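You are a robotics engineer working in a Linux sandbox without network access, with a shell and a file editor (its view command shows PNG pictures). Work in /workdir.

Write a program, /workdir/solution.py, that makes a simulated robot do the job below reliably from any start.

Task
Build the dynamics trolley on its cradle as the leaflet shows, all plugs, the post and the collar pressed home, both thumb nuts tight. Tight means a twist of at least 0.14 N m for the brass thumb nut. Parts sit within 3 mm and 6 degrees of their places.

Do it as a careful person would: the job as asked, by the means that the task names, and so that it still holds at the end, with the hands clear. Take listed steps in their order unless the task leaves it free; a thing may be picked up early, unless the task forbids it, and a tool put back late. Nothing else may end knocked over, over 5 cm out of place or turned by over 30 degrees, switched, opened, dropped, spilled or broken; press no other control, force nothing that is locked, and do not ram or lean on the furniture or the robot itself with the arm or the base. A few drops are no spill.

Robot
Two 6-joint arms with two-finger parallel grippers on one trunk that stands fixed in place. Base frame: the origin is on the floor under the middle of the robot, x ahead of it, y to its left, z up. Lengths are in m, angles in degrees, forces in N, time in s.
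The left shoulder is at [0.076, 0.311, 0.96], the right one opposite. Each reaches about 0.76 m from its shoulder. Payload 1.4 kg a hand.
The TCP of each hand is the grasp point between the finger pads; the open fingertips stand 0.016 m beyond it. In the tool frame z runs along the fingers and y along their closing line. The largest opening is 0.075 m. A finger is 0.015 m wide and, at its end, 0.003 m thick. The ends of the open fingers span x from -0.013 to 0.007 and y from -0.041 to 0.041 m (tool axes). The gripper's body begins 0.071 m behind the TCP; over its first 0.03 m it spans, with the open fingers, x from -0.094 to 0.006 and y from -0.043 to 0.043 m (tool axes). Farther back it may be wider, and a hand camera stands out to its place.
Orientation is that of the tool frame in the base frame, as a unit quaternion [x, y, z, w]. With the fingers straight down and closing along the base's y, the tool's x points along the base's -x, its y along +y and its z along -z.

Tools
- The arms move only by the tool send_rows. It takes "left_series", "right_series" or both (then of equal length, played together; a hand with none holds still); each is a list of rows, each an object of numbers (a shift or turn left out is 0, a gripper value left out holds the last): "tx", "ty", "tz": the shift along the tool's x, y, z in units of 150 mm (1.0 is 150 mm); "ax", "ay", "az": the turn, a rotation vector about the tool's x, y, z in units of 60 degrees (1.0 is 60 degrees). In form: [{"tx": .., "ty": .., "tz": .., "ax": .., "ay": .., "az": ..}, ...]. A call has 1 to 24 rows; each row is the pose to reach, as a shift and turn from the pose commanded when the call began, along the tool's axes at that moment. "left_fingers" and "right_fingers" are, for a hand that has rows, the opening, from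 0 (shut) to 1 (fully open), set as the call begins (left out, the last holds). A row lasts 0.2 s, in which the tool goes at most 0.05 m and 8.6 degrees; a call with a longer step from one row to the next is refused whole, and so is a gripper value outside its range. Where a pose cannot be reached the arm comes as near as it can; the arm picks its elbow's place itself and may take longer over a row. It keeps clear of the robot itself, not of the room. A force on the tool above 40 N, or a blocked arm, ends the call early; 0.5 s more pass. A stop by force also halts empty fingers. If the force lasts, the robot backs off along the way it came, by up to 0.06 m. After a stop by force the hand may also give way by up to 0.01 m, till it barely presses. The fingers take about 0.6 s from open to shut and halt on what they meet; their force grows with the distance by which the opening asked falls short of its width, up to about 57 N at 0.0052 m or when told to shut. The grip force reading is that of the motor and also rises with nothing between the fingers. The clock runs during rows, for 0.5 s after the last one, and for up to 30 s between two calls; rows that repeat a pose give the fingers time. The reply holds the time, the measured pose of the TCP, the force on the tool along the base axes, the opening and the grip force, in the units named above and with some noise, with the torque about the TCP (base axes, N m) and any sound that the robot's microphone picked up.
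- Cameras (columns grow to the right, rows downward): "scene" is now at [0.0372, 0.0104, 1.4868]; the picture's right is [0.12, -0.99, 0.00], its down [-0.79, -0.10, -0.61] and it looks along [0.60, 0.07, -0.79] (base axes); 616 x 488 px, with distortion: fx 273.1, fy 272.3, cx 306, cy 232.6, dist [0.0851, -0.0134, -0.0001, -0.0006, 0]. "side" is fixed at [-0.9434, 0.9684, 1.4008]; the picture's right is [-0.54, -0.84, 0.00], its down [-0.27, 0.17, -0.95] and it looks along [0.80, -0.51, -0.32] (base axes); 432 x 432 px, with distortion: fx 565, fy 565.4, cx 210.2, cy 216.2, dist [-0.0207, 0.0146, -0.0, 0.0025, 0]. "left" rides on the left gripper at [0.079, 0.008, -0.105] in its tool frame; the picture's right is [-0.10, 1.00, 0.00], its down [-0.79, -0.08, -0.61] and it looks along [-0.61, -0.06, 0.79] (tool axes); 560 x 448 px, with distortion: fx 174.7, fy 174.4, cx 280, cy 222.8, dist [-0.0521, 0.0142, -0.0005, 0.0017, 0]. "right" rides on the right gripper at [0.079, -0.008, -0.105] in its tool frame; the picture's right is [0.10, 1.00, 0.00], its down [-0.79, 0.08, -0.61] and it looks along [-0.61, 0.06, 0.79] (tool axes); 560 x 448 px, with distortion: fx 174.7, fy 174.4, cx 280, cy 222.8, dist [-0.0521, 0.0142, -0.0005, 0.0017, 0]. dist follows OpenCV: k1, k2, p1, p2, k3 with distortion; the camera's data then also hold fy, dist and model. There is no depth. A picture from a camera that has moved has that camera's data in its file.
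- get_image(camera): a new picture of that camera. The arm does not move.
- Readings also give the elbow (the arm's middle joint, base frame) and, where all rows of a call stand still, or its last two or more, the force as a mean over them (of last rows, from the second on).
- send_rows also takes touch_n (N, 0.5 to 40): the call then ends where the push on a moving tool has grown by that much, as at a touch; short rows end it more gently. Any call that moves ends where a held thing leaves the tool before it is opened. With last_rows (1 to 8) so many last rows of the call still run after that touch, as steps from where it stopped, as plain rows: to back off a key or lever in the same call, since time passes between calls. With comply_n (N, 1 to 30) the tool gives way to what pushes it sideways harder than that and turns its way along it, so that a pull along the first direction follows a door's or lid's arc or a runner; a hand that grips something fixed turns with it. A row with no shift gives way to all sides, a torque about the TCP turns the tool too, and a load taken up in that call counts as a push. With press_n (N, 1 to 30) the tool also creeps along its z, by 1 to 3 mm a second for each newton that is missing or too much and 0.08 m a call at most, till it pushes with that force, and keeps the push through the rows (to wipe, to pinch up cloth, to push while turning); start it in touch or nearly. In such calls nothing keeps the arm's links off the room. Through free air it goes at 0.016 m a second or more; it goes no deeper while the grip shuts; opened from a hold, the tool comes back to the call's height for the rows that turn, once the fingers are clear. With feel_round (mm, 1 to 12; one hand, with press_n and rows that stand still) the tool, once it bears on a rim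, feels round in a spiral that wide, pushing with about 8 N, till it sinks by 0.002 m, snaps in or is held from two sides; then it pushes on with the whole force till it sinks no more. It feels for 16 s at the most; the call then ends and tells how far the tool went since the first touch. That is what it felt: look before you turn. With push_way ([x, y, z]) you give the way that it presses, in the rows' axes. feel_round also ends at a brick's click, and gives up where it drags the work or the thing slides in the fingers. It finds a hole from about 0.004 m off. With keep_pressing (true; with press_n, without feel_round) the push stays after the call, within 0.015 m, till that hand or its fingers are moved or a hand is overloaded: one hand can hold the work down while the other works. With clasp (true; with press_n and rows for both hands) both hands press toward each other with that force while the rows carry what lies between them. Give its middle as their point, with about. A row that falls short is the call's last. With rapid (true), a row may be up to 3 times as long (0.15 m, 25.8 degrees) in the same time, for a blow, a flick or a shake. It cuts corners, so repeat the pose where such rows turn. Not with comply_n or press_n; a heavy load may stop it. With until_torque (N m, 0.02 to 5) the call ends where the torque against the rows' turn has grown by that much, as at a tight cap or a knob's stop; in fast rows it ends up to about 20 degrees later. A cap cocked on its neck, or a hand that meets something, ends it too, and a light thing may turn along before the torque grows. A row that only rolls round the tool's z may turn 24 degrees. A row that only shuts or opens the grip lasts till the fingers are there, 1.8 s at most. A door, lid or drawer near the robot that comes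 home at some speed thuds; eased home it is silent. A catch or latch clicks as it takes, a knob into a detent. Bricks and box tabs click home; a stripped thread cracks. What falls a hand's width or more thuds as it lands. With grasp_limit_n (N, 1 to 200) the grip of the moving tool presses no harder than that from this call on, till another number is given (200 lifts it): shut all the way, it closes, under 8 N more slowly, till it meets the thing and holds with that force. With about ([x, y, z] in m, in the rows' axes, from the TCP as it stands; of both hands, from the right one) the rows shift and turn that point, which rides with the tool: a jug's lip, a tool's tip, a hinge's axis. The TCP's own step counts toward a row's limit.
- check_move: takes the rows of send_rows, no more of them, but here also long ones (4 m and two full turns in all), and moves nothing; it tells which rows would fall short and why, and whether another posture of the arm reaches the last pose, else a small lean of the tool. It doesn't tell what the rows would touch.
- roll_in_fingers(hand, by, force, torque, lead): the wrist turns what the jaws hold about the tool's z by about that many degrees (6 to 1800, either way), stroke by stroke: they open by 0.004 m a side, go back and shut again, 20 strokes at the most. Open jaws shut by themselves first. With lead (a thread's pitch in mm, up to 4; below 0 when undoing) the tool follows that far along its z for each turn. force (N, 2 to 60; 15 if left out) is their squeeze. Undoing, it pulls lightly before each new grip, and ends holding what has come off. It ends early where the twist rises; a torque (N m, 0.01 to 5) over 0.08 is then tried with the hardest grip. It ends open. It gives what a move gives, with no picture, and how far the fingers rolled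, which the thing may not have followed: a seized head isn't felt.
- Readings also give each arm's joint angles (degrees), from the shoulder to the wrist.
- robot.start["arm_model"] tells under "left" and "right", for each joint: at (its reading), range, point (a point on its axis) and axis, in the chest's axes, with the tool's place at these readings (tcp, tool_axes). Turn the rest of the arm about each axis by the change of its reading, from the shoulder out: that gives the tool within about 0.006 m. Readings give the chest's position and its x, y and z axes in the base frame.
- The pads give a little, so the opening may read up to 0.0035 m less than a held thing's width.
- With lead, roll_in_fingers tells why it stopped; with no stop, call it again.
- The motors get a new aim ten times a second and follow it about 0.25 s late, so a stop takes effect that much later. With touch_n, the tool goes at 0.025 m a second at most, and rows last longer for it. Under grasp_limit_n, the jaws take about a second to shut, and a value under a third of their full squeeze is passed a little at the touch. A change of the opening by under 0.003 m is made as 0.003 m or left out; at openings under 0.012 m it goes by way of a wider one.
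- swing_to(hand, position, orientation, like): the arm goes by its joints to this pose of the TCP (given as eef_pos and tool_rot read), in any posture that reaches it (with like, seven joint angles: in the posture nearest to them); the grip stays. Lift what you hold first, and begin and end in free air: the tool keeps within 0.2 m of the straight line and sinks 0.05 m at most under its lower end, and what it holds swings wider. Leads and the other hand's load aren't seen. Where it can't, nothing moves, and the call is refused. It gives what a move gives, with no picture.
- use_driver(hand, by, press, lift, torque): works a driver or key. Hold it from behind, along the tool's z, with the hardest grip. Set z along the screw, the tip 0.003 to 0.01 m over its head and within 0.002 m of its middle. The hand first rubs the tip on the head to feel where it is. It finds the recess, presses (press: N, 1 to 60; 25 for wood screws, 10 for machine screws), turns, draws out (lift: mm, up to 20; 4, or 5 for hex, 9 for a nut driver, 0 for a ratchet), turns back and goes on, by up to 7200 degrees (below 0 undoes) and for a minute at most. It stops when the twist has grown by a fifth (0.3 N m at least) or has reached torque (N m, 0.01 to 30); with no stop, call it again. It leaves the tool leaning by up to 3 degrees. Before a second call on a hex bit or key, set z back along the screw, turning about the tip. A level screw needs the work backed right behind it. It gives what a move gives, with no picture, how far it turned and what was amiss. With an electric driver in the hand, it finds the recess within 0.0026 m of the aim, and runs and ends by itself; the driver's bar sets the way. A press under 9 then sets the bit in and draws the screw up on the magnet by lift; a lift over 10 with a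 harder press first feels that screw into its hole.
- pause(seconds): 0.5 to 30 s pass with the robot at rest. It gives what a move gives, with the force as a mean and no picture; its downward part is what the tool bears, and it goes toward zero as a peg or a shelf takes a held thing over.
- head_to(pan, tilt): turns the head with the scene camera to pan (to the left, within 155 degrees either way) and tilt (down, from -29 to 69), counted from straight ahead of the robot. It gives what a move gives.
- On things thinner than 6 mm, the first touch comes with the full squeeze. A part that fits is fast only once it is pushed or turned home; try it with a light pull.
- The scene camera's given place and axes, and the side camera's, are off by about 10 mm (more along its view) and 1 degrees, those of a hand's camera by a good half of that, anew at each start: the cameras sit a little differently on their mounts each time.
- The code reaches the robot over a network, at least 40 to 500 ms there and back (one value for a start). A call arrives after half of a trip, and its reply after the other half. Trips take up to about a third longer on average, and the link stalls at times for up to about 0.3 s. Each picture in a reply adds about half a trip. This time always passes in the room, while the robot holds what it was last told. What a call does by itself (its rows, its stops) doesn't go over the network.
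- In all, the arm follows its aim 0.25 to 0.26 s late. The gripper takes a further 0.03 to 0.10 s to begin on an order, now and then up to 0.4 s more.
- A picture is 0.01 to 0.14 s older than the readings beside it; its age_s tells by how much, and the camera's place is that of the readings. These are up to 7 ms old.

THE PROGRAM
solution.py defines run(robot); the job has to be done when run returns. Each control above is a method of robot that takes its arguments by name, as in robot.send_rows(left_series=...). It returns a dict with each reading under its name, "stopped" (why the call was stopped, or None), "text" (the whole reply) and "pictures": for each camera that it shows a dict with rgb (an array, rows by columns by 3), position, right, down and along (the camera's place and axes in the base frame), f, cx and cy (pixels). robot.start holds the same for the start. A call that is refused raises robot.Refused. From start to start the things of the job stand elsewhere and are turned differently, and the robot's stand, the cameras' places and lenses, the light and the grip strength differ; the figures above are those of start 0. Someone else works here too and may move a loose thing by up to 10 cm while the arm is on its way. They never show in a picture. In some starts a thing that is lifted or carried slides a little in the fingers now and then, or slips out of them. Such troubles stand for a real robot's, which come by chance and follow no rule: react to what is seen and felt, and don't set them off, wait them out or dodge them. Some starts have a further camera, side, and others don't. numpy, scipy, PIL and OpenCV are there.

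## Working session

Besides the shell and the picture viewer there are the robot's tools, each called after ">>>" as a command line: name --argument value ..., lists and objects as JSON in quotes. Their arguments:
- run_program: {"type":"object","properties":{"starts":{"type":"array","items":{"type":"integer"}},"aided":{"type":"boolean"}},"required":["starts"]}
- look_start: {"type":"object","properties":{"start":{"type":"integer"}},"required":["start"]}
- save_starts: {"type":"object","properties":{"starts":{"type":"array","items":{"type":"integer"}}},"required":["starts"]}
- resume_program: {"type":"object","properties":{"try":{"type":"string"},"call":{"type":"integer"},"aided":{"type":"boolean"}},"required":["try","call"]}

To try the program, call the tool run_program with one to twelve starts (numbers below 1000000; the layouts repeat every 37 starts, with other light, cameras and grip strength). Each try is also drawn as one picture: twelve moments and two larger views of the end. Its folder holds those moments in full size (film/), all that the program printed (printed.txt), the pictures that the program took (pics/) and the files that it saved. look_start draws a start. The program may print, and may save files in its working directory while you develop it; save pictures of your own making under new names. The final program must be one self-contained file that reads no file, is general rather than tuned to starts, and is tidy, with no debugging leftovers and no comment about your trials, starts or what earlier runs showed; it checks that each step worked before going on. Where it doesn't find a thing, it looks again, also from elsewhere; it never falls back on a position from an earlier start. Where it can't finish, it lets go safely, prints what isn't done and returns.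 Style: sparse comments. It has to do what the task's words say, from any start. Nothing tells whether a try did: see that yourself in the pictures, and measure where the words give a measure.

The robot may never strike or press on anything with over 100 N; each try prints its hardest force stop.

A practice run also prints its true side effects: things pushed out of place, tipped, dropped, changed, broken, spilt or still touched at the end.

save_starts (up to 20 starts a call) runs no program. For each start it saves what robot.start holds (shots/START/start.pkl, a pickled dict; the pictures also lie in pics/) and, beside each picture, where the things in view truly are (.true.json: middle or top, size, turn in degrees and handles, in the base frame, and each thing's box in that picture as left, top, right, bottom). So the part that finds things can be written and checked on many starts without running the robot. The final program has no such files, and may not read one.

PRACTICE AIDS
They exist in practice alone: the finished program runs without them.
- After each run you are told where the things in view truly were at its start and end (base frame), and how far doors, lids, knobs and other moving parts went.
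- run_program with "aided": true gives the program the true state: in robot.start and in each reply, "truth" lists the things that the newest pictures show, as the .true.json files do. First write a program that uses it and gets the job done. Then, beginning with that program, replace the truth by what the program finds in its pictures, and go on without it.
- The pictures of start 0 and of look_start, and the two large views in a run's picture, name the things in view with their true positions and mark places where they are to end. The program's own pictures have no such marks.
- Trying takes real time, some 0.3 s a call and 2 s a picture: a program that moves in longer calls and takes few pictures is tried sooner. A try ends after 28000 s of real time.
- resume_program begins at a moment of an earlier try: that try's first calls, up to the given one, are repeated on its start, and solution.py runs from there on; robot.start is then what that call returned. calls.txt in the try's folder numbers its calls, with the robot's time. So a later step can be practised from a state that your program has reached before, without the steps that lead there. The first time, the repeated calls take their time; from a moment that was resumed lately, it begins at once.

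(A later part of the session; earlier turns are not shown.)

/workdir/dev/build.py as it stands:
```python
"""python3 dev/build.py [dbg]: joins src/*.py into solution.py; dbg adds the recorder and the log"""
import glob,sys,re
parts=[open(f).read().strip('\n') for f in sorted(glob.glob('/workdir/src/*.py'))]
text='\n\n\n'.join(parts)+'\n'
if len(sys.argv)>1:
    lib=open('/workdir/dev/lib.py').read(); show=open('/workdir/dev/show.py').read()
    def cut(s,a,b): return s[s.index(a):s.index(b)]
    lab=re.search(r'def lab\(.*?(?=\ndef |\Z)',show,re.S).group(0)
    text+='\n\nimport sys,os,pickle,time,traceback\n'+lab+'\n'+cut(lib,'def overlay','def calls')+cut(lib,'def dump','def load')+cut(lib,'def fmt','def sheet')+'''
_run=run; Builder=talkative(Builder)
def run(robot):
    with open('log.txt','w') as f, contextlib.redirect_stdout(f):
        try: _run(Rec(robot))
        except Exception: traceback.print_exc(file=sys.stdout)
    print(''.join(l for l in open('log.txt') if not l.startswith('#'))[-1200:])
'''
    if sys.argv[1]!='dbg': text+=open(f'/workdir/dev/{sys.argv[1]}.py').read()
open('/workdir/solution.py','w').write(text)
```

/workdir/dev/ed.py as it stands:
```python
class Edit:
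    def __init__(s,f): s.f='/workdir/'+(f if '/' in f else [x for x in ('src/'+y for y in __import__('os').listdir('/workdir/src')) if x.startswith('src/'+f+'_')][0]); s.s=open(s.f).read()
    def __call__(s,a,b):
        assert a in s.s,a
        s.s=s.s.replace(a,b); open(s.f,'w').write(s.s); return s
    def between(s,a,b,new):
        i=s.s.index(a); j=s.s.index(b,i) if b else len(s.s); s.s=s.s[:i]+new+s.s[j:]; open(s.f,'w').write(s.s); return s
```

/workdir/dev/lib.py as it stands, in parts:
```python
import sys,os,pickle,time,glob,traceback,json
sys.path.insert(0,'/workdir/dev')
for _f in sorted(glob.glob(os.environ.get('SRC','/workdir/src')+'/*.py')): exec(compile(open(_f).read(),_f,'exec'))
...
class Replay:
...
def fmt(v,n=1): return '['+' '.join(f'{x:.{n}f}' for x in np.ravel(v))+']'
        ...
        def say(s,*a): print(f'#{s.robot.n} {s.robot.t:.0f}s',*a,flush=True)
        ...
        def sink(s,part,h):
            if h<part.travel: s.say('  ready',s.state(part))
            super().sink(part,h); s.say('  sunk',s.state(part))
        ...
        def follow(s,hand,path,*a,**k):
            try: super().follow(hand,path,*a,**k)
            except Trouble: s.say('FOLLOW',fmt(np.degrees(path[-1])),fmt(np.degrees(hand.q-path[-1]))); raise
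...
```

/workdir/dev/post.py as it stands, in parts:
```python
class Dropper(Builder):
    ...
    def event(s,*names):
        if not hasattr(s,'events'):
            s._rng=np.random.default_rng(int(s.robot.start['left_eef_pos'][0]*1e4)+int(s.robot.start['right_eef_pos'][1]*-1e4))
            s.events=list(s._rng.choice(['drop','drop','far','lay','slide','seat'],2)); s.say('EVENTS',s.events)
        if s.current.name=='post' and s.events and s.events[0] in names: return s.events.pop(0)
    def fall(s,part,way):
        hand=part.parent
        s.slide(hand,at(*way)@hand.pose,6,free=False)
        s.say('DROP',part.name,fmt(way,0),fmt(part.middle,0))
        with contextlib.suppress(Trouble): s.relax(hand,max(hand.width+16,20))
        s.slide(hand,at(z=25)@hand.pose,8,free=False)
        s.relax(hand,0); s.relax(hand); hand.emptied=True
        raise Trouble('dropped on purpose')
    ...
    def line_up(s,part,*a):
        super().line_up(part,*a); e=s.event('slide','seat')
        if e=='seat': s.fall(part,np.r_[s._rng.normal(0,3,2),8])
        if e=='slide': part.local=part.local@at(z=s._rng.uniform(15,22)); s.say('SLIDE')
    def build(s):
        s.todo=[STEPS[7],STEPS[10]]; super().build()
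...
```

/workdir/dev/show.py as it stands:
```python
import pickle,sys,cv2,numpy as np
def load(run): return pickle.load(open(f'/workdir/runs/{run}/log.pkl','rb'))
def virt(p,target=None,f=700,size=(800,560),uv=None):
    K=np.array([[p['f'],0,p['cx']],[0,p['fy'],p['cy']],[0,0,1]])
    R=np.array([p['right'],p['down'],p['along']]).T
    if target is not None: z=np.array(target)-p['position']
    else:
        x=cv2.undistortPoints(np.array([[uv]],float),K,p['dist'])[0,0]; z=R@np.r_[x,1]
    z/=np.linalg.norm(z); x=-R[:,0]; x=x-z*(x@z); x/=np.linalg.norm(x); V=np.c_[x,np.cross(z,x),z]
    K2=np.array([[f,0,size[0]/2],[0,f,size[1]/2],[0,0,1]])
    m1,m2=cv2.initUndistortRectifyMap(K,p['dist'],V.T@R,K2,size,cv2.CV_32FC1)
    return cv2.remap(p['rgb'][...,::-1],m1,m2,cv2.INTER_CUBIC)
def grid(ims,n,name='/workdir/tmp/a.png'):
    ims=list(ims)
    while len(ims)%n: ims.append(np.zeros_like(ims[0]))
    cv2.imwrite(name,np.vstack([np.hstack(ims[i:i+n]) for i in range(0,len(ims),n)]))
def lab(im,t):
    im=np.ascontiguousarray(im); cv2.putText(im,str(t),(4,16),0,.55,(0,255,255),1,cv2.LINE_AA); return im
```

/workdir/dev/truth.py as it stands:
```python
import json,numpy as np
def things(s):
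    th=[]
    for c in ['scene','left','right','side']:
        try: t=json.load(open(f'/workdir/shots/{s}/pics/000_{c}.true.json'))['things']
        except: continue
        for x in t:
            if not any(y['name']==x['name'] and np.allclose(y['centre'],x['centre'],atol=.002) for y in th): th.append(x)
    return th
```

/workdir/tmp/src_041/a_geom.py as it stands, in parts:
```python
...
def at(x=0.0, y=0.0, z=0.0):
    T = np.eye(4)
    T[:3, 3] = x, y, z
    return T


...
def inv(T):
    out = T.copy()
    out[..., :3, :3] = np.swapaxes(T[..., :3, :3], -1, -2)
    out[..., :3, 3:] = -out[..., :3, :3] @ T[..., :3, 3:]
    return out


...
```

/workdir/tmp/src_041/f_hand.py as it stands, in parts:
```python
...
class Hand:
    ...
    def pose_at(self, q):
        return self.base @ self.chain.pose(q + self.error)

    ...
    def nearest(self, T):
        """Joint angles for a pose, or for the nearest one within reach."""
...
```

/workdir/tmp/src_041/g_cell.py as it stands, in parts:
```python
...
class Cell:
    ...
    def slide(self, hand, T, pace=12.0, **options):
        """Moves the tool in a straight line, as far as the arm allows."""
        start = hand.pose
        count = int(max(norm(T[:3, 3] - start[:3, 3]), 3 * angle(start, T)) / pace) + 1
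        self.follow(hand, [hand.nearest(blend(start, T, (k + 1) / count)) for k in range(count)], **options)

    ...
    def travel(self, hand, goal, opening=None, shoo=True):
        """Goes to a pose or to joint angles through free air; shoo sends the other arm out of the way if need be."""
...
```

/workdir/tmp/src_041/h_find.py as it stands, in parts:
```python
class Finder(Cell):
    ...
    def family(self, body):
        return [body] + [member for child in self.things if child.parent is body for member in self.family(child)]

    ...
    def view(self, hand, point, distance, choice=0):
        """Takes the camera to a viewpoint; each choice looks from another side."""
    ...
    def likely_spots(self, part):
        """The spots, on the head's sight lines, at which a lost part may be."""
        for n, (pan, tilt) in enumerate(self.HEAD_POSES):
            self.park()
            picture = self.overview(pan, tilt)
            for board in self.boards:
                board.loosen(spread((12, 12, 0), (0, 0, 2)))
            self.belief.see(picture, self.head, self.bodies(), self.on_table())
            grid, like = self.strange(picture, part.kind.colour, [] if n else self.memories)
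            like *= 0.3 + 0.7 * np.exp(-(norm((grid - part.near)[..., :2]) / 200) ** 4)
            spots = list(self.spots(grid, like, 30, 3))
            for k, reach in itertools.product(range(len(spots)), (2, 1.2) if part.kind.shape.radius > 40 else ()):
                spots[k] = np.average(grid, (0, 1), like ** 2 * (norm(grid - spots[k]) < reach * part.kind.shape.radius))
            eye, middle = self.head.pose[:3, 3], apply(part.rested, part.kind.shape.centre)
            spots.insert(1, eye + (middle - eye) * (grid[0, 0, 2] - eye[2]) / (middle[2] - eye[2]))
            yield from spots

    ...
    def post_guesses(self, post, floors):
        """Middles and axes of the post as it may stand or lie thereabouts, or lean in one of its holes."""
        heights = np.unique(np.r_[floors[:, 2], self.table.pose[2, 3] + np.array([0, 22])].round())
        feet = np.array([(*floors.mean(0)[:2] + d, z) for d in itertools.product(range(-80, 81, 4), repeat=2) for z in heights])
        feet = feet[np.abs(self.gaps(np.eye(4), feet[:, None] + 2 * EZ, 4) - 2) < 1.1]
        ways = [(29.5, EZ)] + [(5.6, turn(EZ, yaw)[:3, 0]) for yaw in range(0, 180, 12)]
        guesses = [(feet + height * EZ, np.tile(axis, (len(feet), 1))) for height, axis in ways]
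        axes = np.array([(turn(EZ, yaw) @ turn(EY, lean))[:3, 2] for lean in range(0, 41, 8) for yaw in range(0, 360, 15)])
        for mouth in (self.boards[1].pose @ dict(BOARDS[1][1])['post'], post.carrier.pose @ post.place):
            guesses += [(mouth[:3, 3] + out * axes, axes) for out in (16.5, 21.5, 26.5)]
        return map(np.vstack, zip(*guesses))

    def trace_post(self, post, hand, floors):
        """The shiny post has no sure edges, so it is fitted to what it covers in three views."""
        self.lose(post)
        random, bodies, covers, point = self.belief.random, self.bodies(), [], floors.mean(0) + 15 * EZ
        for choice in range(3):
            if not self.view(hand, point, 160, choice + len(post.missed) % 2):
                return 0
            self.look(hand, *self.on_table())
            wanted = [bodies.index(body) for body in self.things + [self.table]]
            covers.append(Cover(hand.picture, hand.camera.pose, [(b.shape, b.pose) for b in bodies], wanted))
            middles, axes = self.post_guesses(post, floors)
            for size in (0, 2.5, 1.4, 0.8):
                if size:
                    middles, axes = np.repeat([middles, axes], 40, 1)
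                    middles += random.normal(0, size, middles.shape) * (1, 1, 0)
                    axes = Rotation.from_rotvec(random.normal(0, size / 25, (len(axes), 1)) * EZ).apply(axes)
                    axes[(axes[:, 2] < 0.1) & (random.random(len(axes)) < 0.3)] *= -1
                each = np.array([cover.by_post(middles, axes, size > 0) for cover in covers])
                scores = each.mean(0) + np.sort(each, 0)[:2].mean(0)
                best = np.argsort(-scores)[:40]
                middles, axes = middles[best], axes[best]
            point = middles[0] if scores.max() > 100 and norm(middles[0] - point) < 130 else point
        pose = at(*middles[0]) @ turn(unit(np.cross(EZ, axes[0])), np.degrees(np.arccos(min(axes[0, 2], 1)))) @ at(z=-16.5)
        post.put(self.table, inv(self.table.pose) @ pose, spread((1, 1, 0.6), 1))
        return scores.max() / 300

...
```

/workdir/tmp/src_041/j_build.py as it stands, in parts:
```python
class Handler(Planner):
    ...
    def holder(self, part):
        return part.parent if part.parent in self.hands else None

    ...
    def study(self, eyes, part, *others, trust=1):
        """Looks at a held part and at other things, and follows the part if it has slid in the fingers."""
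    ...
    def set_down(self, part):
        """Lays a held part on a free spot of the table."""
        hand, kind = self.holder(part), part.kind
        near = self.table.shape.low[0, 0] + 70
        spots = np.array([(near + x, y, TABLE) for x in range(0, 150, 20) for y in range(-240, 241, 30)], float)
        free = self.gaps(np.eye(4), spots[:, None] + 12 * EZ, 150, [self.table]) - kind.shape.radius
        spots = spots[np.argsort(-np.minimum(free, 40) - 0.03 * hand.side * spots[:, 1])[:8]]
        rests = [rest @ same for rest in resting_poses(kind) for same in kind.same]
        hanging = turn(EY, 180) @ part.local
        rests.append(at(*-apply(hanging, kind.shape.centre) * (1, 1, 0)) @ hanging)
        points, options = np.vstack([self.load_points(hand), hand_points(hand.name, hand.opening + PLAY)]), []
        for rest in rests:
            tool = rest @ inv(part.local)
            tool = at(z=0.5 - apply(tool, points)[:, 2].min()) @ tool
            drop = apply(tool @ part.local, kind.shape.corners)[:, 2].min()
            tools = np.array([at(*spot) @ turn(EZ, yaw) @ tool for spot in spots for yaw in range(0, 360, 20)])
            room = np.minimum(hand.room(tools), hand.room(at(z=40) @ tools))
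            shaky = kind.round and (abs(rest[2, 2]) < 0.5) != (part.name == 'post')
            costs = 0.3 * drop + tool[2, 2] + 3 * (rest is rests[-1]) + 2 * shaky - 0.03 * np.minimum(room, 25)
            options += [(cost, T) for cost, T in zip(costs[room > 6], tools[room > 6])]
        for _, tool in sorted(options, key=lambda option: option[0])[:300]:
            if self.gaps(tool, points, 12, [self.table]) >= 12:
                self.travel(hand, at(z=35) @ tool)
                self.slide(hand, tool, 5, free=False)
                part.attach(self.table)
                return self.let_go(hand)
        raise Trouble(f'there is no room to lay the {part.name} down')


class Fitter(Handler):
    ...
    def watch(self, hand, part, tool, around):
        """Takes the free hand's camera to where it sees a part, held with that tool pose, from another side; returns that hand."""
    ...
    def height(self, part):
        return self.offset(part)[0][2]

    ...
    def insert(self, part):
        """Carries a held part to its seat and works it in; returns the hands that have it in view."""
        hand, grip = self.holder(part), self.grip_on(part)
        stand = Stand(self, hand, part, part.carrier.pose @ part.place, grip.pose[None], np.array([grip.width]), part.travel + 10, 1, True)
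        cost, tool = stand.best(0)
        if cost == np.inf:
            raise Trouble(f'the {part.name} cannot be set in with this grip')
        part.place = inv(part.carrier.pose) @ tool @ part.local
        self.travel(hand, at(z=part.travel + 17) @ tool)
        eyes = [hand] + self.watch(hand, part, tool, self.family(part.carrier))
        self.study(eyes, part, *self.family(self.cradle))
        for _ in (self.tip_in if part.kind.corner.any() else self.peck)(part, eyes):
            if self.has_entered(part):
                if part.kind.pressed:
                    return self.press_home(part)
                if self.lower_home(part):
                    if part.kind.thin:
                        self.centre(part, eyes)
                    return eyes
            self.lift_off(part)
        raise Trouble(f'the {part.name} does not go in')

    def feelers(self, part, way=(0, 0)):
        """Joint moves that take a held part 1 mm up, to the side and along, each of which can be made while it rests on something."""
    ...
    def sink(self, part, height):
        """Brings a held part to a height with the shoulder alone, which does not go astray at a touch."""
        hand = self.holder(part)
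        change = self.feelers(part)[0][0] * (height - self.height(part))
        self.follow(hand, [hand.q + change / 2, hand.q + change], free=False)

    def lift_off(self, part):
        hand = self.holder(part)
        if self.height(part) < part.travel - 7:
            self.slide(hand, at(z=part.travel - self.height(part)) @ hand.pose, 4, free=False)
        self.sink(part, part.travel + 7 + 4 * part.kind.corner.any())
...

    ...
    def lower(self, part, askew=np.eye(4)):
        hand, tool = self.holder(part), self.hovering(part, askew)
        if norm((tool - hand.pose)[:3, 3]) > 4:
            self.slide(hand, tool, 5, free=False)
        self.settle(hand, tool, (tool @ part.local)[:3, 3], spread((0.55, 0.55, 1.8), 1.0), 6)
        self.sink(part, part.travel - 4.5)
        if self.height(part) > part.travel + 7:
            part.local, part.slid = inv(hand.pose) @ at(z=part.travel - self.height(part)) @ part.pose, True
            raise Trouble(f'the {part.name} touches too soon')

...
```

```bash
cd /workdir && cat > tmp/e70.py <<'EOF'
import sys; sys.path.insert(0,'/workdir/dev')
from ed import Edit
j=Edit('j')
j("""        self.travel(hand, at(z=part.travel + 17) @ tool)
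        eyes = [hand] + self.watch(hand, part, tool, self.family(part.carrier))
        self.study(eyes, part, *self.family(self.cradle))
""","""        shiny = part.kind.shows < 0
        self.travel(hand, at(z=part.travel + (27 if shiny else 17)) @ tool)
        eyes = [hand] + self.watch(hand, part, tool, self.family(part.carrier))
        self.study(eyes, part, *self.family(self.cradle))
        if shiny:
            self.sound(part)
""")
j("""        change = self.feelers(part)[0][0] * (height - self.height(part))
        self.follow(hand, [hand.q + change / 2, hand.q + change], free=False)
""","""        way, up = height - self.height(part), self.feelers(part)[0][0]
        self.follow(hand, [hand.q + d * up for d in np.linspace(0, way, max(int(abs(way) / 5), 2) + 1)[1:]], free=False)

    def sound(self, post):
        \"\"\"Sets the post on the rim of its hole, since a picture hardly tells how far it has slid along its length.\"\"\"
        hand, (moves, ways) = self.holder(post), self.feelers(post)
        touching = at(*7 * ways[0], post.travel) @ post.carrier.pose @ post.place @ inv(post.local)
        self.slide(hand, hand.pose_at(hand.nearest(touching) + 24 * moves[0]), 5, free=False)
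        self.sink(post, post.travel - 4.5)
        if self.height(post) > post.travel + 2.5:
            self.take_as_touching(post)
        self.lift_off(post)

    def take_as_touching(self, part):
        part.local = inv(part.parent.pose) @ at(z=part.travel - self.height(part)) @ part.pose
""")
j("""            part.local, part.slid = inv(hand.pose) @ at(z=part.travel - self.height(part)) @ part.pose, True
""","""            self.take_as_touching(part)
            part.slid, part.forced = True, part.kind.pressed
""")
j("+ 2 * shaky -","+ 4 * shaky -")
h=Edit('h')
h("if not self.view(hand, point, 160, choice + len(post.missed) % 2):","if not self.view(hand, point, 190, choice + len(post.missed) % 2):")
h("for out in (16.5, 21.5, 26.5)]","for out in (16.5, 21.5, 26.5, 29.5)]")
h("spots.insert(1, eye +","spots.insert(part.kind.shows > 0, eye +")
p=Edit('/workdir/dev/post.py'.replace('/workdir/',''))
p("""        super().line_up(part,*a); e=s.event('slide','seat')
        if e=='seat': s.fall(part,np.r_[s._rng.normal(0,3,2),8])
        if e=='slide': part.local=part.local@at(z=s._rng.uniform(15,22)); s.say('SLIDE')
""","""        super().line_up(part,*a); e=s.event('seat')
        if e=='seat': s.fall(part,np.r_[s._rng.normal(0,3,2),8])
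    def insert(s,part):
        if s.event('slide'): d=s._rng.uniform(4,24); part.local=part.local@at(z=d); s.say('SLIDE',round(d,1))
        return super().insert(part)
    def sound(s,post):
        a=post.local; super().sound(post); s.say('SOUNDED',fmt((inv(a)@post.local)[:3,3]))
""")
p("['drop','drop','far','lay','slide','seat'],2)); s.say","['drop','far','lay','seat'],1))+['slide']; s.say")
EOF
python3 tmp/e70.py && cat dev/post.py && sed -n 1,233p dev/lib.py | grep -n "def \|class "
```

```text
class Dropper(Builder):
    """Practice only: troubles with the post."""
    def event(s,*names):
        if not hasattr(s,'events'):
            s._rng=np.random.default_rng(int(s.robot.start['left_eef_pos'][0]*1e4)+int(s.robot.start['right_eef_pos'][1]*-1e4))
            s.events=list(s._rng.choice(['drop','far','lay','seat'],1))+['slide']; s.say('EVENTS',s.events)
        if s.current.name=='post' and s.events and s.events[0] in names: return s.events.pop(0)
    def fall(s,part,way):
        hand=part.parent
        s.slide(hand,at(*way)@hand.pose,6,free=False)
        s.say('DROP',part.name,fmt(way,0),fmt(part.middle,0))
        with contextlib.suppress(Trouble): s.relax(hand,max(hand.width+16,20))
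        s.slide(hand,at(z=25)@hand.pose,8,free=False)
        s.relax(hand,0); s.relax(hand); hand.emptied=True
        raise Trouble('dropped on purpose')
    def grasp(s,part,grip):
        if part.name=='post': s.say('GRASP',fmt(part.middle),fmt(part.pose[:3,2],2),s.true(part))
        super().grasp(part,grip)
        e=s.event('drop','far','lay'); rng=s._rng
        if e=='lay': part.slid=True; s.say('LAY'); raise Trouble('laid down on purpose')
        if e:
            way=np.r_[rng.normal(0,1,2)*(4 if e=='drop' else 15)+(0 if e=='drop' else np.array([15,10])),0]
            way[2]=-rng.uniform(0,15) if norm(way)<8 else 0
            s.fall(part,way)
    def line_up(s,part,*a):
        super().line_up(part,*a); e=s.event('seat')
        if e=='seat': s.fall(part,np.r_[s._rng.normal(0,3,2),8])
    def insert(s,part):
        if s.event('slide'): d=s._rng.uniform(4,24); part.local=part.local@at(z=d); s.say('SLIDE',round(d,1))
        return super().insert(part)
    def sound(s,post):
        a=post.local; super().sound(post); s.say('SOUNDED',fmt((inv(a)@post.local)[:3,3]))
    def build(s):
        s.todo=[STEPS[7],STEPS[10]]; super().build()
Builder=Dropper; Dropper.__qualname__='Dropper'
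7:def overlay(pic,cam,bodies,wanted,scale=3,box=None,flip=True):
14:class Rec:
16:    def __init__(s,robot,n=0): pickle.dump(robot.start,open("start.pkl","wb")); s.robot=robot; s.start=robot.start; s.Refused=robot.Refused; s.log=[]; s.n=n; s.t=0; s.truth=s.last_truth=None
17:    def __getattr__(s,name):
19:        def f(**k):
28:    def save(s): pickle.dump(s.start,open('start.pkl','wb'))
29:def calls(d):
34:class Replay:
36:    def __init__(s,run): s.start,s.log=pickle.load(open(glob.glob(f'/workdir/runs/{run}/log.pkl')[0],'rb')); s.i=0; s.n=0; s.t=0; s.truth=s.last_truth=None
37:    def __getattr__(s,name):
39:        def f(**k):
45:def dump(c,name):
48:        class P(pickle.Pickler):
49:            def persistent_id(s,o):
58:def load(name,robot=None):
60:    class U(pickle.Unpickler):
61:        def persistent_load(s,p): return globals()[p[1]] if p[0]=='cls' else kinds if p[0]=='kinds' else kinds[p[1]] if p[0]=='kind' else kinds[p[1]].shape
63:def fmt(v,n=1): return '['+' '.join(f'{x:.{n}f}' for x in np.ravel(v))+']'
64:def six(d): return fmt(d[:3])+fmt(np.degrees(d[3:]))
66:def talkative(base):
67:    class Dev(base):
68:        def say(s,*a): print(f'#{s.robot.n} {s.robot.t:.0f}s',*a,flush=True)
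69:        def call(s,control,**k):
75:        def look(s,hand,*wanted):
82:        def true(s,part,ref=None):
87:        def state(s,part):
90:        def locate(s,part,eyes,*a):
96:        def take_picture(s,hand):
100:        def sink(s,part,h):
103:        def has_entered(s,part):
105:        def sweep(s,part,*a):
108:        def zigzag(s,part,*a):
110:        def gauge(s,part):
112:        def lower_home(s,part):
114:        def push(s,hand,force,point):
117:        def press_home(s,part):
119:        def review(s,part,eyes):
121:        def poke(s,part,*a):
123:        def follow(s,hand,path,*a,**k):
126:        def persist(s,what,action):
127:            def act(attempt):
132:        def mount(s,name,*a):
136:        def draw_out(s,part):
139:        def compare(s):
146:        def settle(s,hand,*a,**k):
150:        def picture(s,hand,p,wanted,n=None):
157:        def twists(s,*a):
162:        def strokes(s,*a):
164:        def close_on(s,part,grip,*a):
167:        def plan(s,part,*a):
171:        def rel(s,a,b):
175:        def shift_board(s,way,whim):
178:        def examine(s,card):
184:        def centre(s,card,eyes):
186:        def confirm(s,part,*a):
190:        def mind_pins(s,part,views):
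192:        def square_up(s,part):
194:        def inspect(s,part,spot):
198:def sheet(run,ns,cols=3):
204:def refresh(c):
208:def quiet():
211:def zoom(run,ns,cols=3,crop=(120,90,420,330),s=1):
216:class Again:
219:    class Halt(BaseException): pass
220:    def __init__(s,run,n=0,until=10**9):
223:    def __getattr__(s,name):
225:        def f(**k):
```

```bash
cd /workdir && python3 dev/build.py post && python3 -c "import solution" && cp -r src tmp/src_042
```

```text
(no output)
```

>>> run_program --starts '[307,308,309,310,311,312,313,314,303,297]' --aided true

```text
start 307: the program ran to its end; ended at 325 s after 187 calls; force stops 0; side effects: none; picture: runs/042_start307/film.png
truly, at the start (base frame, m): wheel set middle [0.452, 0.443, 0.785], turned -77.0 degrees; wheel set middle [0.469, 0.367, 0.785], turned -77.0 degrees; ballast block middle [0.563, 0.452, 0.772], turned -77.0 degrees; trolley deck middle [0.64, 0.407, 0.779], turned -77.0 degrees; brass mass middle [0.524, -0.18, 0.776], turned 177.0 degrees; brass mass middle [0.519, -0.26, 0.776], turned 177.0 degrees; red mass middle [0.515, -0.34, 0.777], turned 177.0 degrees; timing card middle [0.654, -0.268, 0.789], turned -93.0 degrees; axle keeper middle [0.458, 0.281, 0.764], turned -77.0 degrees; brass thumb nut middle [0.449, -0.171, 0.769], turned 177.0 degrees; axle keeper middle [0.516, 0.295, 0.764], turned -77.0 degrees; brass thumb nut middle [0.445, -0.236, 0.769], turned 177.0 degrees; mass post middle [0.44, -0.341, 0.778], turned 177.0 degrees; grip collar middle [0.442, -0.291, 0.769], turned 177.0 degrees; card clip middle [0.594, -0.179, 0.773], turned -93.0 degrees; red buffer middle [0.585, -0.338, 0.766], turned -93.0 degrees
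truly, at the end (base frame, m): wheel set middle [0.452, 0.443, 0.785], turned -77.0 degrees; wheel set middle [0.469, 0.367, 0.785], turned -77.0 degrees; ballast block middle [0.563, 0.452, 0.772], turned -77.0 degrees; trolley deck middle [0.587, 0.049, 0.812], turned -90.0 degrees; brass mass middle [0.524, -0.18, 0.776], turned 177.0 degrees; brass mass middle [0.519, -0.26, 0.776], turned 177.0 degrees; red mass middle [0.516, -0.341, 0.777], turned 173.0 degrees; timing card middle [0.654, -0.268, 0.789], turned -93.0 degrees; axle keeper middle [0.458, 0.281, 0.764], turned -77.0 degrees; brass thumb nut middle [0.449, -0.171, 0.769], turned 177.0 degrees; axle keeper middle [0.516, 0.295, 0.764], turned -77.0 degrees; brass thumb nut middle [0.445, -0.236, 0.769], turned 177.0 degrees; mass post middle [0.587, 0.05, 0.836], turned -88.0 degrees; grip collar middle [0.441, -0.288, 0.769], turned 180.0 degrees; card clip middle [0.594, -0.179, 0.773], turned -93.0 degrees; red buffer middle [0.585, -0.338, 0.766], turned -93.0 degrees
Fitting the post, attempt 1: dropped on purpose.
Fitting the post, attempt 2: the right fingers missed the post.
The trolley is built.

start 308: the program ran to its end; ended at 684 s after 517 calls; force stops 0; side effects: none; picture: runs/042_start308/film.png
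truly, at the start (base frame, m): wheel set middle [0.358, 0.449, 0.785], turned -88.0 degrees; wheel set middle [0.36, 0.371, 0.785], turned -88.0 degrees; ballast block middle [0.468, 0.437, 0.772], turned -88.0 degrees; trolley deck middle [0.535, 0.379, 0.779], turned -88.0 degrees; brass mass middle [0.412, -0.182, 0.776], turned -177.0 degrees; brass mass middle [0.416, -0.262, 0.776], turned -177.0 degrees; red mass middle [0.421, -0.342, 0.777], turned -177.0 degrees; timing card middle [0.551, -0.255, 0.789], turned -87.0 degrees; axle keeper middle [0.327, 0.23, 0.749], turned 28.0 degrees; brass thumb nut middle [0.337, -0.181, 0.769], turned -177.0 degrees; axle keeper middle [0.392, 0.291, 0.764], turned -88.0 degrees; brass thumb nut middle [0.341, -0.246, 0.769], turned -177.0 degrees; mass post middle [0.346, -0.351, 0.778], turned -177.0 degrees; grip collar middle [0.343, -0.301, 0.769], turned -177.0 degrees; card clip middle [0.482, -0.174, 0.773], turned -87.0 degrees; red buffer middle [0.49, -0.333, 0.766], turned -87.0 degrees
truly, at the end (base frame, m): wheel set middle [0.358, 0.449, 0.785], turned -88.0 degrees; wheel set middle [0.36, 0.371, 0.785], turned -88.0 degrees; ballast block middle [0.468, 0.437, 0.772], turned -88.0 degrees; trolley deck middle [0.487, 0.049, 0.812], turned -90.0 degrees; brass mass middle [0.412, -0.182, 0.776], turned -177.0 degrees; brass mass middle [0.416, -0.262, 0.776], turned -177.0 degrees; red mass middle [0.421, -0.342, 0.777], turned -177.0 degrees; timing card middle [0.551, -0.255, 0.789], turned -87.0 degrees; axle keeper middle [0.327, 0.23, 0.749], turned 28.0 degrees; brass thumb nut middle [0.337, -0.181, 0.769], turned -177.0 degrees; axle keeper middle [0.392, 0.291, 0.764], turned -88.0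 degrees; brass thumb nut middle [0.341, -0.246, 0.769], turned -177.0 degrees; mass post middle [0.487, 0.048, 0.836], turned -45.0 degrees; grip collar middle [0.343, -0.301, 0.769], turned -177.0 degrees; card clip middle [0.482, -0.174, 0.773], turned -87.0 degrees; red buffer middle [0.49, -0.333, 0.766], turned -87.0 degrees
Fitting the post, attempt 1: dropped on purpose.
Fitting the post, attempt 2: the post does not go in.
Fitting the post, attempt 3: the right fingers do not get to the post.
The trolley is built.

start 309: the program ran to its end; ended at 1013 s after 561 calls; force stops 1, the hardest at 212 N; side effects: none; picture: runs/042_start309/film.png
truly, at the start (base frame, m): wheel set middle [0.429, 0.296, 0.785], turned -96.0 degrees; wheel set middle [0.421, 0.219, 0.785], turned -96.0 degrees; ballast block middle [0.537, 0.269, 0.772], turned -96.0 degrees; trolley deck middle [0.595, 0.202, 0.779], turned -96.0 degrees; brass mass middle [0.394, -0.336, 0.776], turned -177.0 degrees; brass mass middle [0.397, -0.416, 0.776], turned -177.0 degrees; red mass middle [0.401, -0.496, 0.777], turned -177.0 degrees; timing card middle [0.532, -0.409, 0.789], turned -87.0 degrees; axle keeper middle [0.382, 0.142, 0.764], turned -96.0 degrees; brass thumb nut middle [0.318, -0.335, 0.769], turned -177.0 degrees; axle keeper middle [0.441, 0.135, 0.764], turned -96.0 degrees; brass thumb nut middle [0.322, -0.4, 0.769], turned -177.0 degrees; mass post middle [0.327, -0.504, 0.778], turned -177.0 degrees; grip collar middle [0.324, -0.454, 0.769], turned -177.0 degrees; card clip middle [0.463, -0.328, 0.773], turned -87.0 degrees; red buffer middle [0.471, -0.487, 0.766], turned -87.0 degrees
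truly, at the end (base frame, m): wheel set middle [0.429, 0.296, 0.785], turned -96.0 degrees; wheel set middle [0.421, 0.219, 0.785], turned -96.0 degrees; ballast block middle [0.537, 0.269, 0.772], turned -96.0 degrees; trolley deck middle [0.489, -0.1, 0.812], turned -90.0 degrees; brass mass middle [0.394, -0.336, 0.776], turned -177.0 degrees; brass mass middle [0.397, -0.416, 0.776], turned -177.0 degrees; red mass middle [0.401, -0.496, 0.777], turned -177.0 degrees; timing card middle [0.532, -0.409, 0.789], turned -87.0 degrees; axle keeper middle [0.382, 0.142, 0.764], turned -96.0 degrees; brass thumb nut middle [0.318, -0.335, 0.769], turned -177.0 degrees; axle keeper middle [0.441, 0.135, 0.764], turned -96.0 degrees; brass thumb nut middle [0.322, -0.4, 0.769], turned -177.0 degrees; mass post middle [0.489, -0.099, 0.837], turned -105.0 degrees; grip collar middle [0.324, -0.454, 0.769], turned -177.0 degrees; card clip middle [0.463, -0.328, 0.773], turned -87.0 degrees; red buffer middle [0.471, -0.487, 0.766], turned -87.0 degrees
Fitting the post, attempt 1: laid down on purpose.
Fitting the post, attempt 2: the post cannot be set in with this grip.
Fitting the post, attempt 3: the post has come out of its seat.
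Fitting the post, attempt 4: the post does not go in.
Fitting the post, attempt 5: the post does not go in.
The trolley is built.

start 310: the program ran to its end; ended at 395 s after 238 calls; force stops 0; side effects: none; picture: runs/042_start310/film.png
truly, at the start (base frame, m): wheel set middle [0.506, 0.447, 0.785], turned -96.0 degrees; wheel set middle [0.497, 0.369, 0.785], turned -96.0 degrees; ballast block middle [0.614, 0.419, 0.772], turned -96.0 degrees; trolley deck middle [0.672, 0.352, 0.779], turned -96.0 degrees; brass mass middle [0.538, -0.191, 0.776], turned -172.0 degrees; brass mass middle [0.548, -0.27, 0.776], turned -172.0 degrees; red mass middle [0.559, -0.35, 0.777], turned -172.0 degrees; timing card middle [0.682, -0.252, 0.789], turned -82.0 degrees; axle keeper middle [0.459, 0.292, 0.764], turned -96.0 degrees; brass thumb nut middle [0.463, -0.196, 0.769], turned -172.0 degrees; axle keeper middle [0.518, 0.286, 0.764], turned -96.0 degrees; brass thumb nut middle [0.471, -0.261, 0.769], turned -172.0 degrees; mass post middle [0.486, -0.365, 0.778], turned -172.0 degrees; grip collar middle [0.479, -0.315, 0.769], turned -172.0 degrees; card clip middle [0.606, -0.177, 0.773], turned -82.0 degrees; red buffer middle [0.628, -0.335, 0.766], turned -82.0 degrees
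truly, at the end (base frame, m): wheel set middle [0.506, 0.447, 0.785], turned -96.0 degrees; wheel set middle [0.497, 0.369, 0.785], turned -96.0 degrees; ballast block middle [0.614, 0.419, 0.772], turned -96.0 degrees; trolley deck middle [0.587, 0.049, 0.812], turned -90.0 degrees; brass mass middle [0.537, -0.191, 0.776], turned -172.0 degrees; brass mass middle [0.548, -0.27, 0.776], turned -172.0 degrees; red mass middle [0.559, -0.35, 0.777], turned -172.0 degrees; timing card middle [0.682, -0.252, 0.789], turned -82.0 degrees; axle keeper middle [0.459, 0.292, 0.764], turned -96.0 degrees; brass thumb nut middle [0.463, -0.196, 0.769], turned -172.0 degrees; axle keeper middle [0.518, 0.286, 0.764], turned -96.0 degrees; brass thumb nut middle [0.471, -0.261, 0.769], turned -172.0 degrees; mass post middle [0.586, 0.049, 0.836], turned -89.0 degrees; grip collar middle [0.479, -0.315, 0.769], turned -172.0 degrees; card clip middle [0.606, -0.177, 0.773], turned -82.0 degrees; red buffer middle [0.628, -0.335, 0.766], turned -82.0 degrees
Fitting the post, attempt 1: dropped on purpose.
The trolley is built.

start 311: the program ran to its end; ended at 786 s after 368 calls; force stops 0; side effects: none; picture: runs/042_start311/film.png
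truly, at the start (base frame, m): wheel set middle [0.435, 0.35, 0.785], turned -85.0 degrees; wheel set middle [0.443, 0.273, 0.785], turned -85.0 degrees; ballast block middle [0.546, 0.345, 0.772], turned -85.0 degrees; trolley deck middle [0.617, 0.292, 0.779], turned -85.0 degrees; brass mass middle [0.517, -0.291, 0.776], turned 180.0 degrees; brass mass middle [0.517, -0.371, 0.776], turned 180.0 degrees; red mass middle [0.516, -0.451, 0.777], turned 180.0 degrees; timing card middle [0.652, -0.372, 0.789], turned -90.0 degrees; axle keeper middle [0.412, 0.131, 0.749], turned -5.0 degrees; brass thumb nut middle [0.442, -0.285, 0.769], turned 180.0 degrees; axle keeper middle [0.48, 0.195, 0.764], turned -85.0 degrees; brass thumb nut middle [0.442, -0.35, 0.769], turned 180.0 degrees; mass post middle [0.441, -0.455, 0.778], turned 180.0 degrees; grip collar middle [0.441, -0.405, 0.769], turned 180.0 degrees; card clip middle [0.587, -0.286, 0.773], turned -90.0 degrees; red buffer middle [0.586, -0.446, 0.766], turned -90.0 degrees
truly, at the end (base frame, m): wheel set middle [0.435, 0.35, 0.785], turned -85.0 degrees; wheel set middle [0.443, 0.273, 0.785], turned -85.0 degrees; ballast block middle [0.546, 0.345, 0.772], turned -85.0 degrees; trolley deck middle [0.589, -0.051, 0.812], turned -90.0 degrees; brass mass middle [0.517, -0.291, 0.776], turned 180.0 degrees; brass mass middle [0.517, -0.371, 0.776], turned 180.0 degrees; red mass middle [0.516, -0.451, 0.777], turned 180.0 degrees; timing card middle [0.652, -0.372, 0.789], turned -90.0 degrees; axle keeper middle [0.412, 0.131, 0.749], turned -5.0 degrees; brass thumb nut middle [0.442, -0.285, 0.769], turned 180.0 degrees; axle keeper middle [0.48, 0.195, 0.764], turned -85.0 degrees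; brass thumb nut middle [0.442, -0.35, 0.769], turned 180.0 degrees; mass post middle [0.731, 0.01, 0.746], turned -90.0 degrees; grip collar middle [0.441, -0.405, 0.769], turned 180.0 degrees; card clip middle [0.587, -0.286, 0.773], turned -90.0 degrees; red buffer middle [0.586, -0.446, 0.766], turned -90.0 degrees
Fitting the post, attempt 1: dropped on purpose.
Fitting the post, attempt 2: no grip brings the post to its place.
Fitting the post, attempt 3: the post was not found.
Fitting the post, attempt 4: the post was not found.
Fitting the post, attempt 5: the post was not found.
Fitting the post, attempt 6: the post was not found.
Fitting the post, attempt 7: the post was not found.
Fitting the post, attempt 8: the post was not found.
Fitting the post, attempt 9: the post was not found.
Stopped: fitting the post failed. Not done: post

start 312: the program ran to its end; ended at 3661 s after 2713 calls; force stops 0; side effects: none; picture: runs/042_start312/film.png
truly, at the start (base frame, m): wheel set middle [0.502, 0.439, 0.785], turned -93.0 degrees; wheel set middle [0.498, 0.361, 0.785], turned -93.0 degrees; ballast block middle [0.611, 0.417, 0.772], turned -93.0 degrees; trolley deck middle [0.672, 0.353, 0.779], turned -93.0 degrees; brass mass middle [0.525, -0.239, 0.776], turned -174.0 degrees; brass mass middle [0.534, -0.319, 0.776], turned -174.0 degrees; red mass middle [0.542, -0.398, 0.777], turned -174.0 degrees; timing card middle [0.668, -0.304, 0.789], turned -84.0 degrees; axle keeper middle [0.463, 0.282, 0.764], turned -93.0 degrees; brass thumb nut middle [0.45, -0.243, 0.769], turned -174.0 degrees; axle keeper middle [0.523, 0.279, 0.764], turned -93.0 degrees; brass thumb nut middle [0.457, -0.307, 0.769], turned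 -174.0 degrees; mass post middle [0.468, -0.412, 0.778], turned -174.0 degrees; grip collar middle [0.463, -0.362, 0.769], turned -174.0 degrees; card clip middle [0.594, -0.227, 0.773], turned -84.0 degrees; red buffer middle [0.611, -0.385, 0.766], turned -84.0 degrees
truly, at the end (base frame, m): wheel set middle [0.502, 0.439, 0.785], turned -93.0 degrees; wheel set middle [0.498, 0.361, 0.785], turned -93.0 degrees; ballast block middle [0.611, 0.417, 0.772], turned -93.0 degrees; trolley deck middle [0.589, 0.001, 0.812], turned -90.0 degrees; brass mass middle [0.525, -0.239, 0.776], turned -174.0 degrees; brass mass middle [0.534, -0.319, 0.776], turned -174.0 degrees; red mass middle [0.542, -0.398, 0.777], turned -174.0 degrees; timing card middle [0.668, -0.304, 0.789], turned -84.0 degrees; axle keeper middle [0.463, 0.282, 0.764], turned -93.0 degrees; brass thumb nut middle [0.45, -0.242, 0.769], turned -174.0 degrees; axle keeper middle [0.523, 0.279, 0.764], turned -93.0 degrees; brass thumb nut middle [0.457, -0.307, 0.769], turned -174.0 degrees; mass post middle [0.406, -0.121, 0.77], turned -51.0 degrees; grip collar middle [0.463, -0.362, 0.769], turned -174.0 degrees; card clip middle [0.594, -0.227, 0.773], turned -84.0 degrees; red buffer middle [0.611, -0.385, 0.766], turned -84.0 degrees
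Fitting the deck, attempt 1: the deck does not go in.
Fitting the deck, attempt 2: the deck does not go in.
Fitting the deck, attempt 3: the deck does not go in.
Fitting the deck, attempt 4: the deck does not go in.
Fitting the deck, attempt 5: the deck does not go in.
Fitting the deck, attempt 6: the deck does not go in.
Fitting the deck, attempt 7: the deck does not go in.
Fitting the post, attempt 1: laid down on purpose.
Fitting the post, attempt 2: the post was not found.
Fitting the post, attempt 3: the post was not found.
Fitting the post, attempt 4: the post was not found.
Fitting the post, attempt 5: the post was not found.
Fitting the post, attempt 6: the post was not found.
Fitting the post, attempt 7: the right fingers do not get to the post.
Fitting the post, attempt 8: the post was not found.
Fitting the post, attempt 9: the post was not found.
Stopped: fitting the post failed. Not done: post

start 313: the program ran to its end; ended at 938 s after 572 calls; force stops 0; side effects: none; picture: runs/042_start313/film.png
truly, at the start (base frame, m): wheel set middle [0.465, 0.494, 0.785], turned -93.0 degrees; wheel set middle [0.461, 0.416, 0.785], turned -93.0 degrees; ballast block middle [0.574, 0.473, 0.772], turned -93.0 degrees; trolley deck middle [0.636, 0.41, 0.779], turned -93.0 degrees; brass mass middle [0.445, -0.132, 0.776], turned -176.0 degrees; brass mass middle [0.45, -0.211, 0.776], turned -176.0 degrees; red mass middle [0.455, -0.291, 0.777], turned -176.0 degrees; timing card middle [0.584, -0.203, 0.789], turned -86.0 degrees; axle keeper middle [0.427, 0.337, 0.764], turned -93.0 degrees; brass thumb nut middle [0.369, -0.131, 0.769], turned -176.0 degrees; axle keeper middle [0.487, 0.334, 0.764], turned -93.0 degrees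; brass thumb nut middle [0.374, -0.196, 0.769], turned -176.0 degrees; mass post middle [0.38, -0.301, 0.778], turned -176.0 degrees; grip collar middle [0.377, -0.251, 0.769], turned -176.0 degrees; card clip middle [0.514, -0.122, 0.773], turned -86.0 degrees; red buffer middle [0.524, -0.281, 0.766], turned -86.0 degrees
truly, at the end (base frame, m): wheel set middle [0.465, 0.494, 0.785], turned -93.0 degrees; wheel set middle [0.461, 0.416, 0.785], turned -93.0 degrees; ballast block middle [0.574, 0.473, 0.772], turned -93.0 degrees; trolley deck middle [0.538, 0.099, 0.812], turned -90.0 degrees; brass mass middle [0.445, -0.131, 0.776], turned -176.0 degrees; brass mass middle [0.45, -0.211, 0.776], turned -176.0 degrees; red mass middle [0.455, -0.291, 0.777], turned -176.0 degrees; timing card middle [0.584, -0.203, 0.789], turned -86.0 degrees; axle keeper middle [0.427, 0.337, 0.764], turned -93.0 degrees; brass thumb nut middle [0.37, -0.131, 0.769], turned -176.0 degrees; axle keeper middle [0.487, 0.334, 0.764], turned -93.0 degrees; brass thumb nut middle [0.374, -0.196, 0.769], turned -176.0 degrees; mass post middle [0.538, 0.099, 0.836], turned -81.0 degrees; grip collar middle [0.377, -0.251, 0.769], turned -176.0 degrees; card clip middle [0.514, -0.122, 0.773], turned -86.0 degrees; red buffer middle [0.524, -0.281, 0.766], turned -86.0 degrees
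Fitting the post, attempt 1: dropped on purpose.
Fitting the post, attempt 2: the post does not go in.
Fitting the post, attempt 3: the post has slid in the fingers.
Fitting the post, attempt 4: the post has slid in the fingers.
Fitting the post, attempt 5: the post cannot be set in with this grip.
The trolley is built.

start 314: the program ran to its end; ended at 1840 s after 777 calls; force stops 0; side effects: none; picture: runs/042_start314/film.png
truly, at the start (base frame, m): wheel set middle [0.396, 0.382, 0.785], turned -97.0 degrees; wheel set middle [0.386, 0.304, 0.785], turned -97.0 degrees; ballast block middle [0.503, 0.352, 0.772], turned -97.0 degrees; trolley deck middle [0.56, 0.284, 0.779], turned -97.0 degrees; brass mass middle [0.426, -0.281, 0.776], turned 179.0 degrees; brass mass middle [0.425, -0.361, 0.776], turned 179.0 degrees; red mass middle [0.424, -0.441, 0.777], turned 179.0 degrees; timing card middle [0.56, -0.363, 0.789], turned -91.0 degrees; axle keeper middle [0.349, 0.161, 0.749], turned -178.0 degrees; brass thumb nut middle [0.351, -0.275, 0.769], turned 179.0 degrees; axle keeper middle [0.405, 0.22, 0.764], turned -97.0 degrees; brass thumb nut middle [0.351, -0.34, 0.769], turned 179.0 degrees; mass post middle [0.349, -0.445, 0.778], turned 179.0 degrees; grip collar middle [0.35, -0.395, 0.769], turned 179.0 degrees; card clip middle [0.496, -0.277, 0.773], turned -91.0 degrees; red buffer middle [0.494, -0.436, 0.766], turned -91.0 degrees
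truly, at the end (base frame, m): wheel set middle [0.396, 0.382, 0.785], turned -97.0 degrees; wheel set middle [0.386, 0.304, 0.785], turned -97.0 degrees; ballast block middle [0.503, 0.352, 0.772], turned -97.0 degrees; trolley deck middle [0.488, -0.05, 0.812], turned -89.0 degrees; brass mass middle [0.426, -0.281, 0.776], turned 179.0 degrees; brass mass middle [0.425, -0.361, 0.776], turned 179.0 degrees; red mass middle [0.424, -0.441, 0.777], turned 179.0 degrees; timing card middle [0.56, -0.363, 0.789], turned -91.0 degrees; axle keeper middle [0.35, 0.157, 0.749], turned 178.0 degrees; brass thumb nut middle [0.351, -0.275, 0.769], turned 179.0 degrees; axle keeper middle [0.405, 0.22, 0.764], turned -97.0 degrees; brass thumb nut middle [0.351, -0.34, 0.769], turned 179.0 degrees; mass post middle [0.732, -0.064, 0.746], turned -13.0 degrees; grip collar middle [0.35, -0.395, 0.769], turned 179.0 degrees; card clip middle [0.496, -0.277, 0.773], turned -91.0 degrees; red buffer middle [0.494, -0.436, 0.766], turned -91.0 degrees
Fitting the post, attempt 1: dropped on purpose.
Fitting the post, attempt 2: the post was not found.
Fitting the post, attempt 3: the post was not found.
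Fitting the post, attempt 4: the post was not found.
Fitting the post, attempt 5: the left fingers missed the post.
Fitting the post, attempt 6: the left fingers do not get to the post.
Fitting the post, attempt 7: the left fingers missed the post.
Fitting the post, attempt 8: the left fingers do not get to the post.
Fitting the post, attempt 9: the left fingers missed the post.
Stopped: fitting the post failed. Not done: post

start 303: the program ran to its end; ended at 850 s after 514 calls; force stops 0; side effects: none; picture: runs/042_start303/film.png
truly, at the start (base frame, m): wheel set middle [0.323, 0.441, 0.785], turned -90.0 degrees; wheel set middle [0.323, 0.363, 0.785], turned -90.0 degrees; ballast block middle [0.433, 0.425, 0.772], turned -90.0 degrees; trolley deck middle [0.498, 0.365, 0.779], turned -90.0 degrees; brass mass middle [0.359, -0.187, 0.776], turned 177.0 degrees; brass mass middle [0.355, -0.267, 0.776], turned 177.0 degrees; red mass middle [0.351, -0.347, 0.777], turned 177.0 degrees; timing card middle [0.49, -0.274, 0.789], turned -93.0 degrees; axle keeper middle [0.249, 0.23, 0.749], turned 123.0 degrees; brass thumb nut middle [0.284, -0.179, 0.769], turned 177.0 degrees; axle keeper middle [0.345, 0.223, 0.749], turned -169.0 degrees; brass thumb nut middle [0.281, -0.244, 0.769], turned 177.0 degrees; mass post middle [0.276, -0.348, 0.778], turned 177.0 degrees; grip collar middle [0.278, -0.298, 0.769], turned 177.0 degrees; card clip middle [0.429, -0.186, 0.773], turned -93.0 degrees; red buffer middle [0.421, -0.345, 0.766], turned -93.0 degrees
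truly, at the end (base frame, m): wheel set middle [0.323, 0.441, 0.785], turned -90.0 degrees; wheel set middle [0.323, 0.363, 0.785], turned -90.0 degrees; ballast block middle [0.433, 0.425, 0.772], turned -90.0 degrees; trolley deck middle [0.437, 0.05, 0.812], turned -90.0 degrees; brass mass middle [0.359, -0.187, 0.776], turned 177.0 degrees; brass mass middle [0.355, -0.267, 0.776], turned 177.0 degrees; red mass middle [0.351, -0.347, 0.777], turned 177.0 degrees; timing card middle [0.489, -0.274, 0.789], turned -93.0 degrees; axle keeper middle [0.249, 0.23, 0.749], turned 123.0 degrees; brass thumb nut middle [0.284, -0.179, 0.769], turned 177.0 degrees; axle keeper middle [0.344, 0.224, 0.749], turned -169.0 degrees; brass thumb nut middle [0.281, -0.244, 0.769], turned 177.0 degrees; mass post middle [0.437, 0.05, 0.836], turned -154.0 degrees; grip collar middle [0.278, -0.298, 0.769], turned 177.0 degrees; card clip middle [0.429, -0.186, 0.773], turned -93.0 degrees; red buffer middle [0.421, -0.345, 0.766], turned -93.0 degrees
Fitting the post, attempt 1: dropped on purpose.
Fitting the post, attempt 2: the post has come out of its seat.
Fitting the post, attempt 3: the left fingers do not get to the post.
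The trolley is built.

start 297: the program ran to its end; ended at 1103 s after 473 calls; force stops 0; side effects: none; picture: runs/042_start297/film.png
truly, at the start (base frame, m): wheel set middle [0.32, 0.366, 0.785], turned -87.0 degrees; wheel set middle [0.323, 0.288, 0.785], turned -87.0 degrees; ballast block middle [0.43, 0.355, 0.772], turned -87.0 degrees; trolley deck middle [0.498, 0.298, 0.779], turned -87.0 degrees; brass mass middle [0.381, -0.284, 0.776], turned -176.0 degrees; brass mass middle [0.387, -0.364, 0.776], turned -176.0 degrees; red mass middle [0.393, -0.444, 0.777], turned -176.0 degrees; timing card middle [0.521, -0.354, 0.789], turned -86.0 degrees; axle keeper middle [0.243, 0.181, 0.749], turned 71.0 degrees; brass thumb nut middle [0.305, -0.285, 0.769], turned -176.0 degrees; axle keeper middle [0.357, 0.209, 0.764], turned -87.0 degrees; brass thumb nut middle [0.31, -0.35, 0.769], turned -176.0 degrees; mass post middle [0.318, -0.455, 0.778], turned -176.0 degrees; grip collar middle [0.315, -0.405, 0.769], turned -176.0 degrees; card clip middle [0.45, -0.274, 0.773], turned -86.0 degrees; red buffer middle [0.462, -0.433, 0.766], turned -86.0 degrees
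truly, at the end (base frame, m): wheel set middle [0.32, 0.366, 0.785], turned -87.0 degrees; wheel set middle [0.323, 0.288, 0.785], turned -87.0 degrees; ballast block middle [0.43, 0.355, 0.772], turned -87.0 degrees; trolley deck middle [0.438, -0.051, 0.812], turned -90.0 degrees; brass mass middle [0.381, -0.284, 0.776], turned -176.0 degrees; brass mass middle [0.387, -0.364, 0.776], turned -176.0 degrees; red mass middle [0.393, -0.444, 0.777], turned -176.0 degrees; timing card middle [0.521, -0.354, 0.789], turned -86.0 degrees; axle keeper middle [0.243, 0.181, 0.749], turned 71.0 degrees; brass thumb nut middle [0.305, -0.285, 0.769], turned -176.0 degrees; axle keeper middle [0.357, 0.209, 0.764], turned -87.0 degrees; brass thumb nut middle [0.31, -0.35, 0.769], turned -176.0 degrees; mass post middle [0.452, -0.024, 0.821], turned 119.0 degrees; grip collar middle [0.315, -0.405, 0.769], turned -176.0 degrees; card clip middle [0.45, -0.274, 0.773], turned -86.0 degrees; red buffer middle [0.462, -0.433, 0.766], turned -86.0 degrees
Fitting the post, attempt 1: dropped on purpose.
Fitting the post, attempt 2: the post was not found.
Fitting the post, attempt 3: the right fingers missed the post.
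Fitting the post, attempt 4: the post was not found.
Fitting the post, attempt 5: the post was not found.
Fitting the post, attempt 6: the post was not found.
Fitting the post, attempt 7: the post was not found.
Fitting the post, attempt 8: the post was not found.
Fitting the post, attempt 9: the post was not found.
Stopped: fitting the post failed. Not done: post
```

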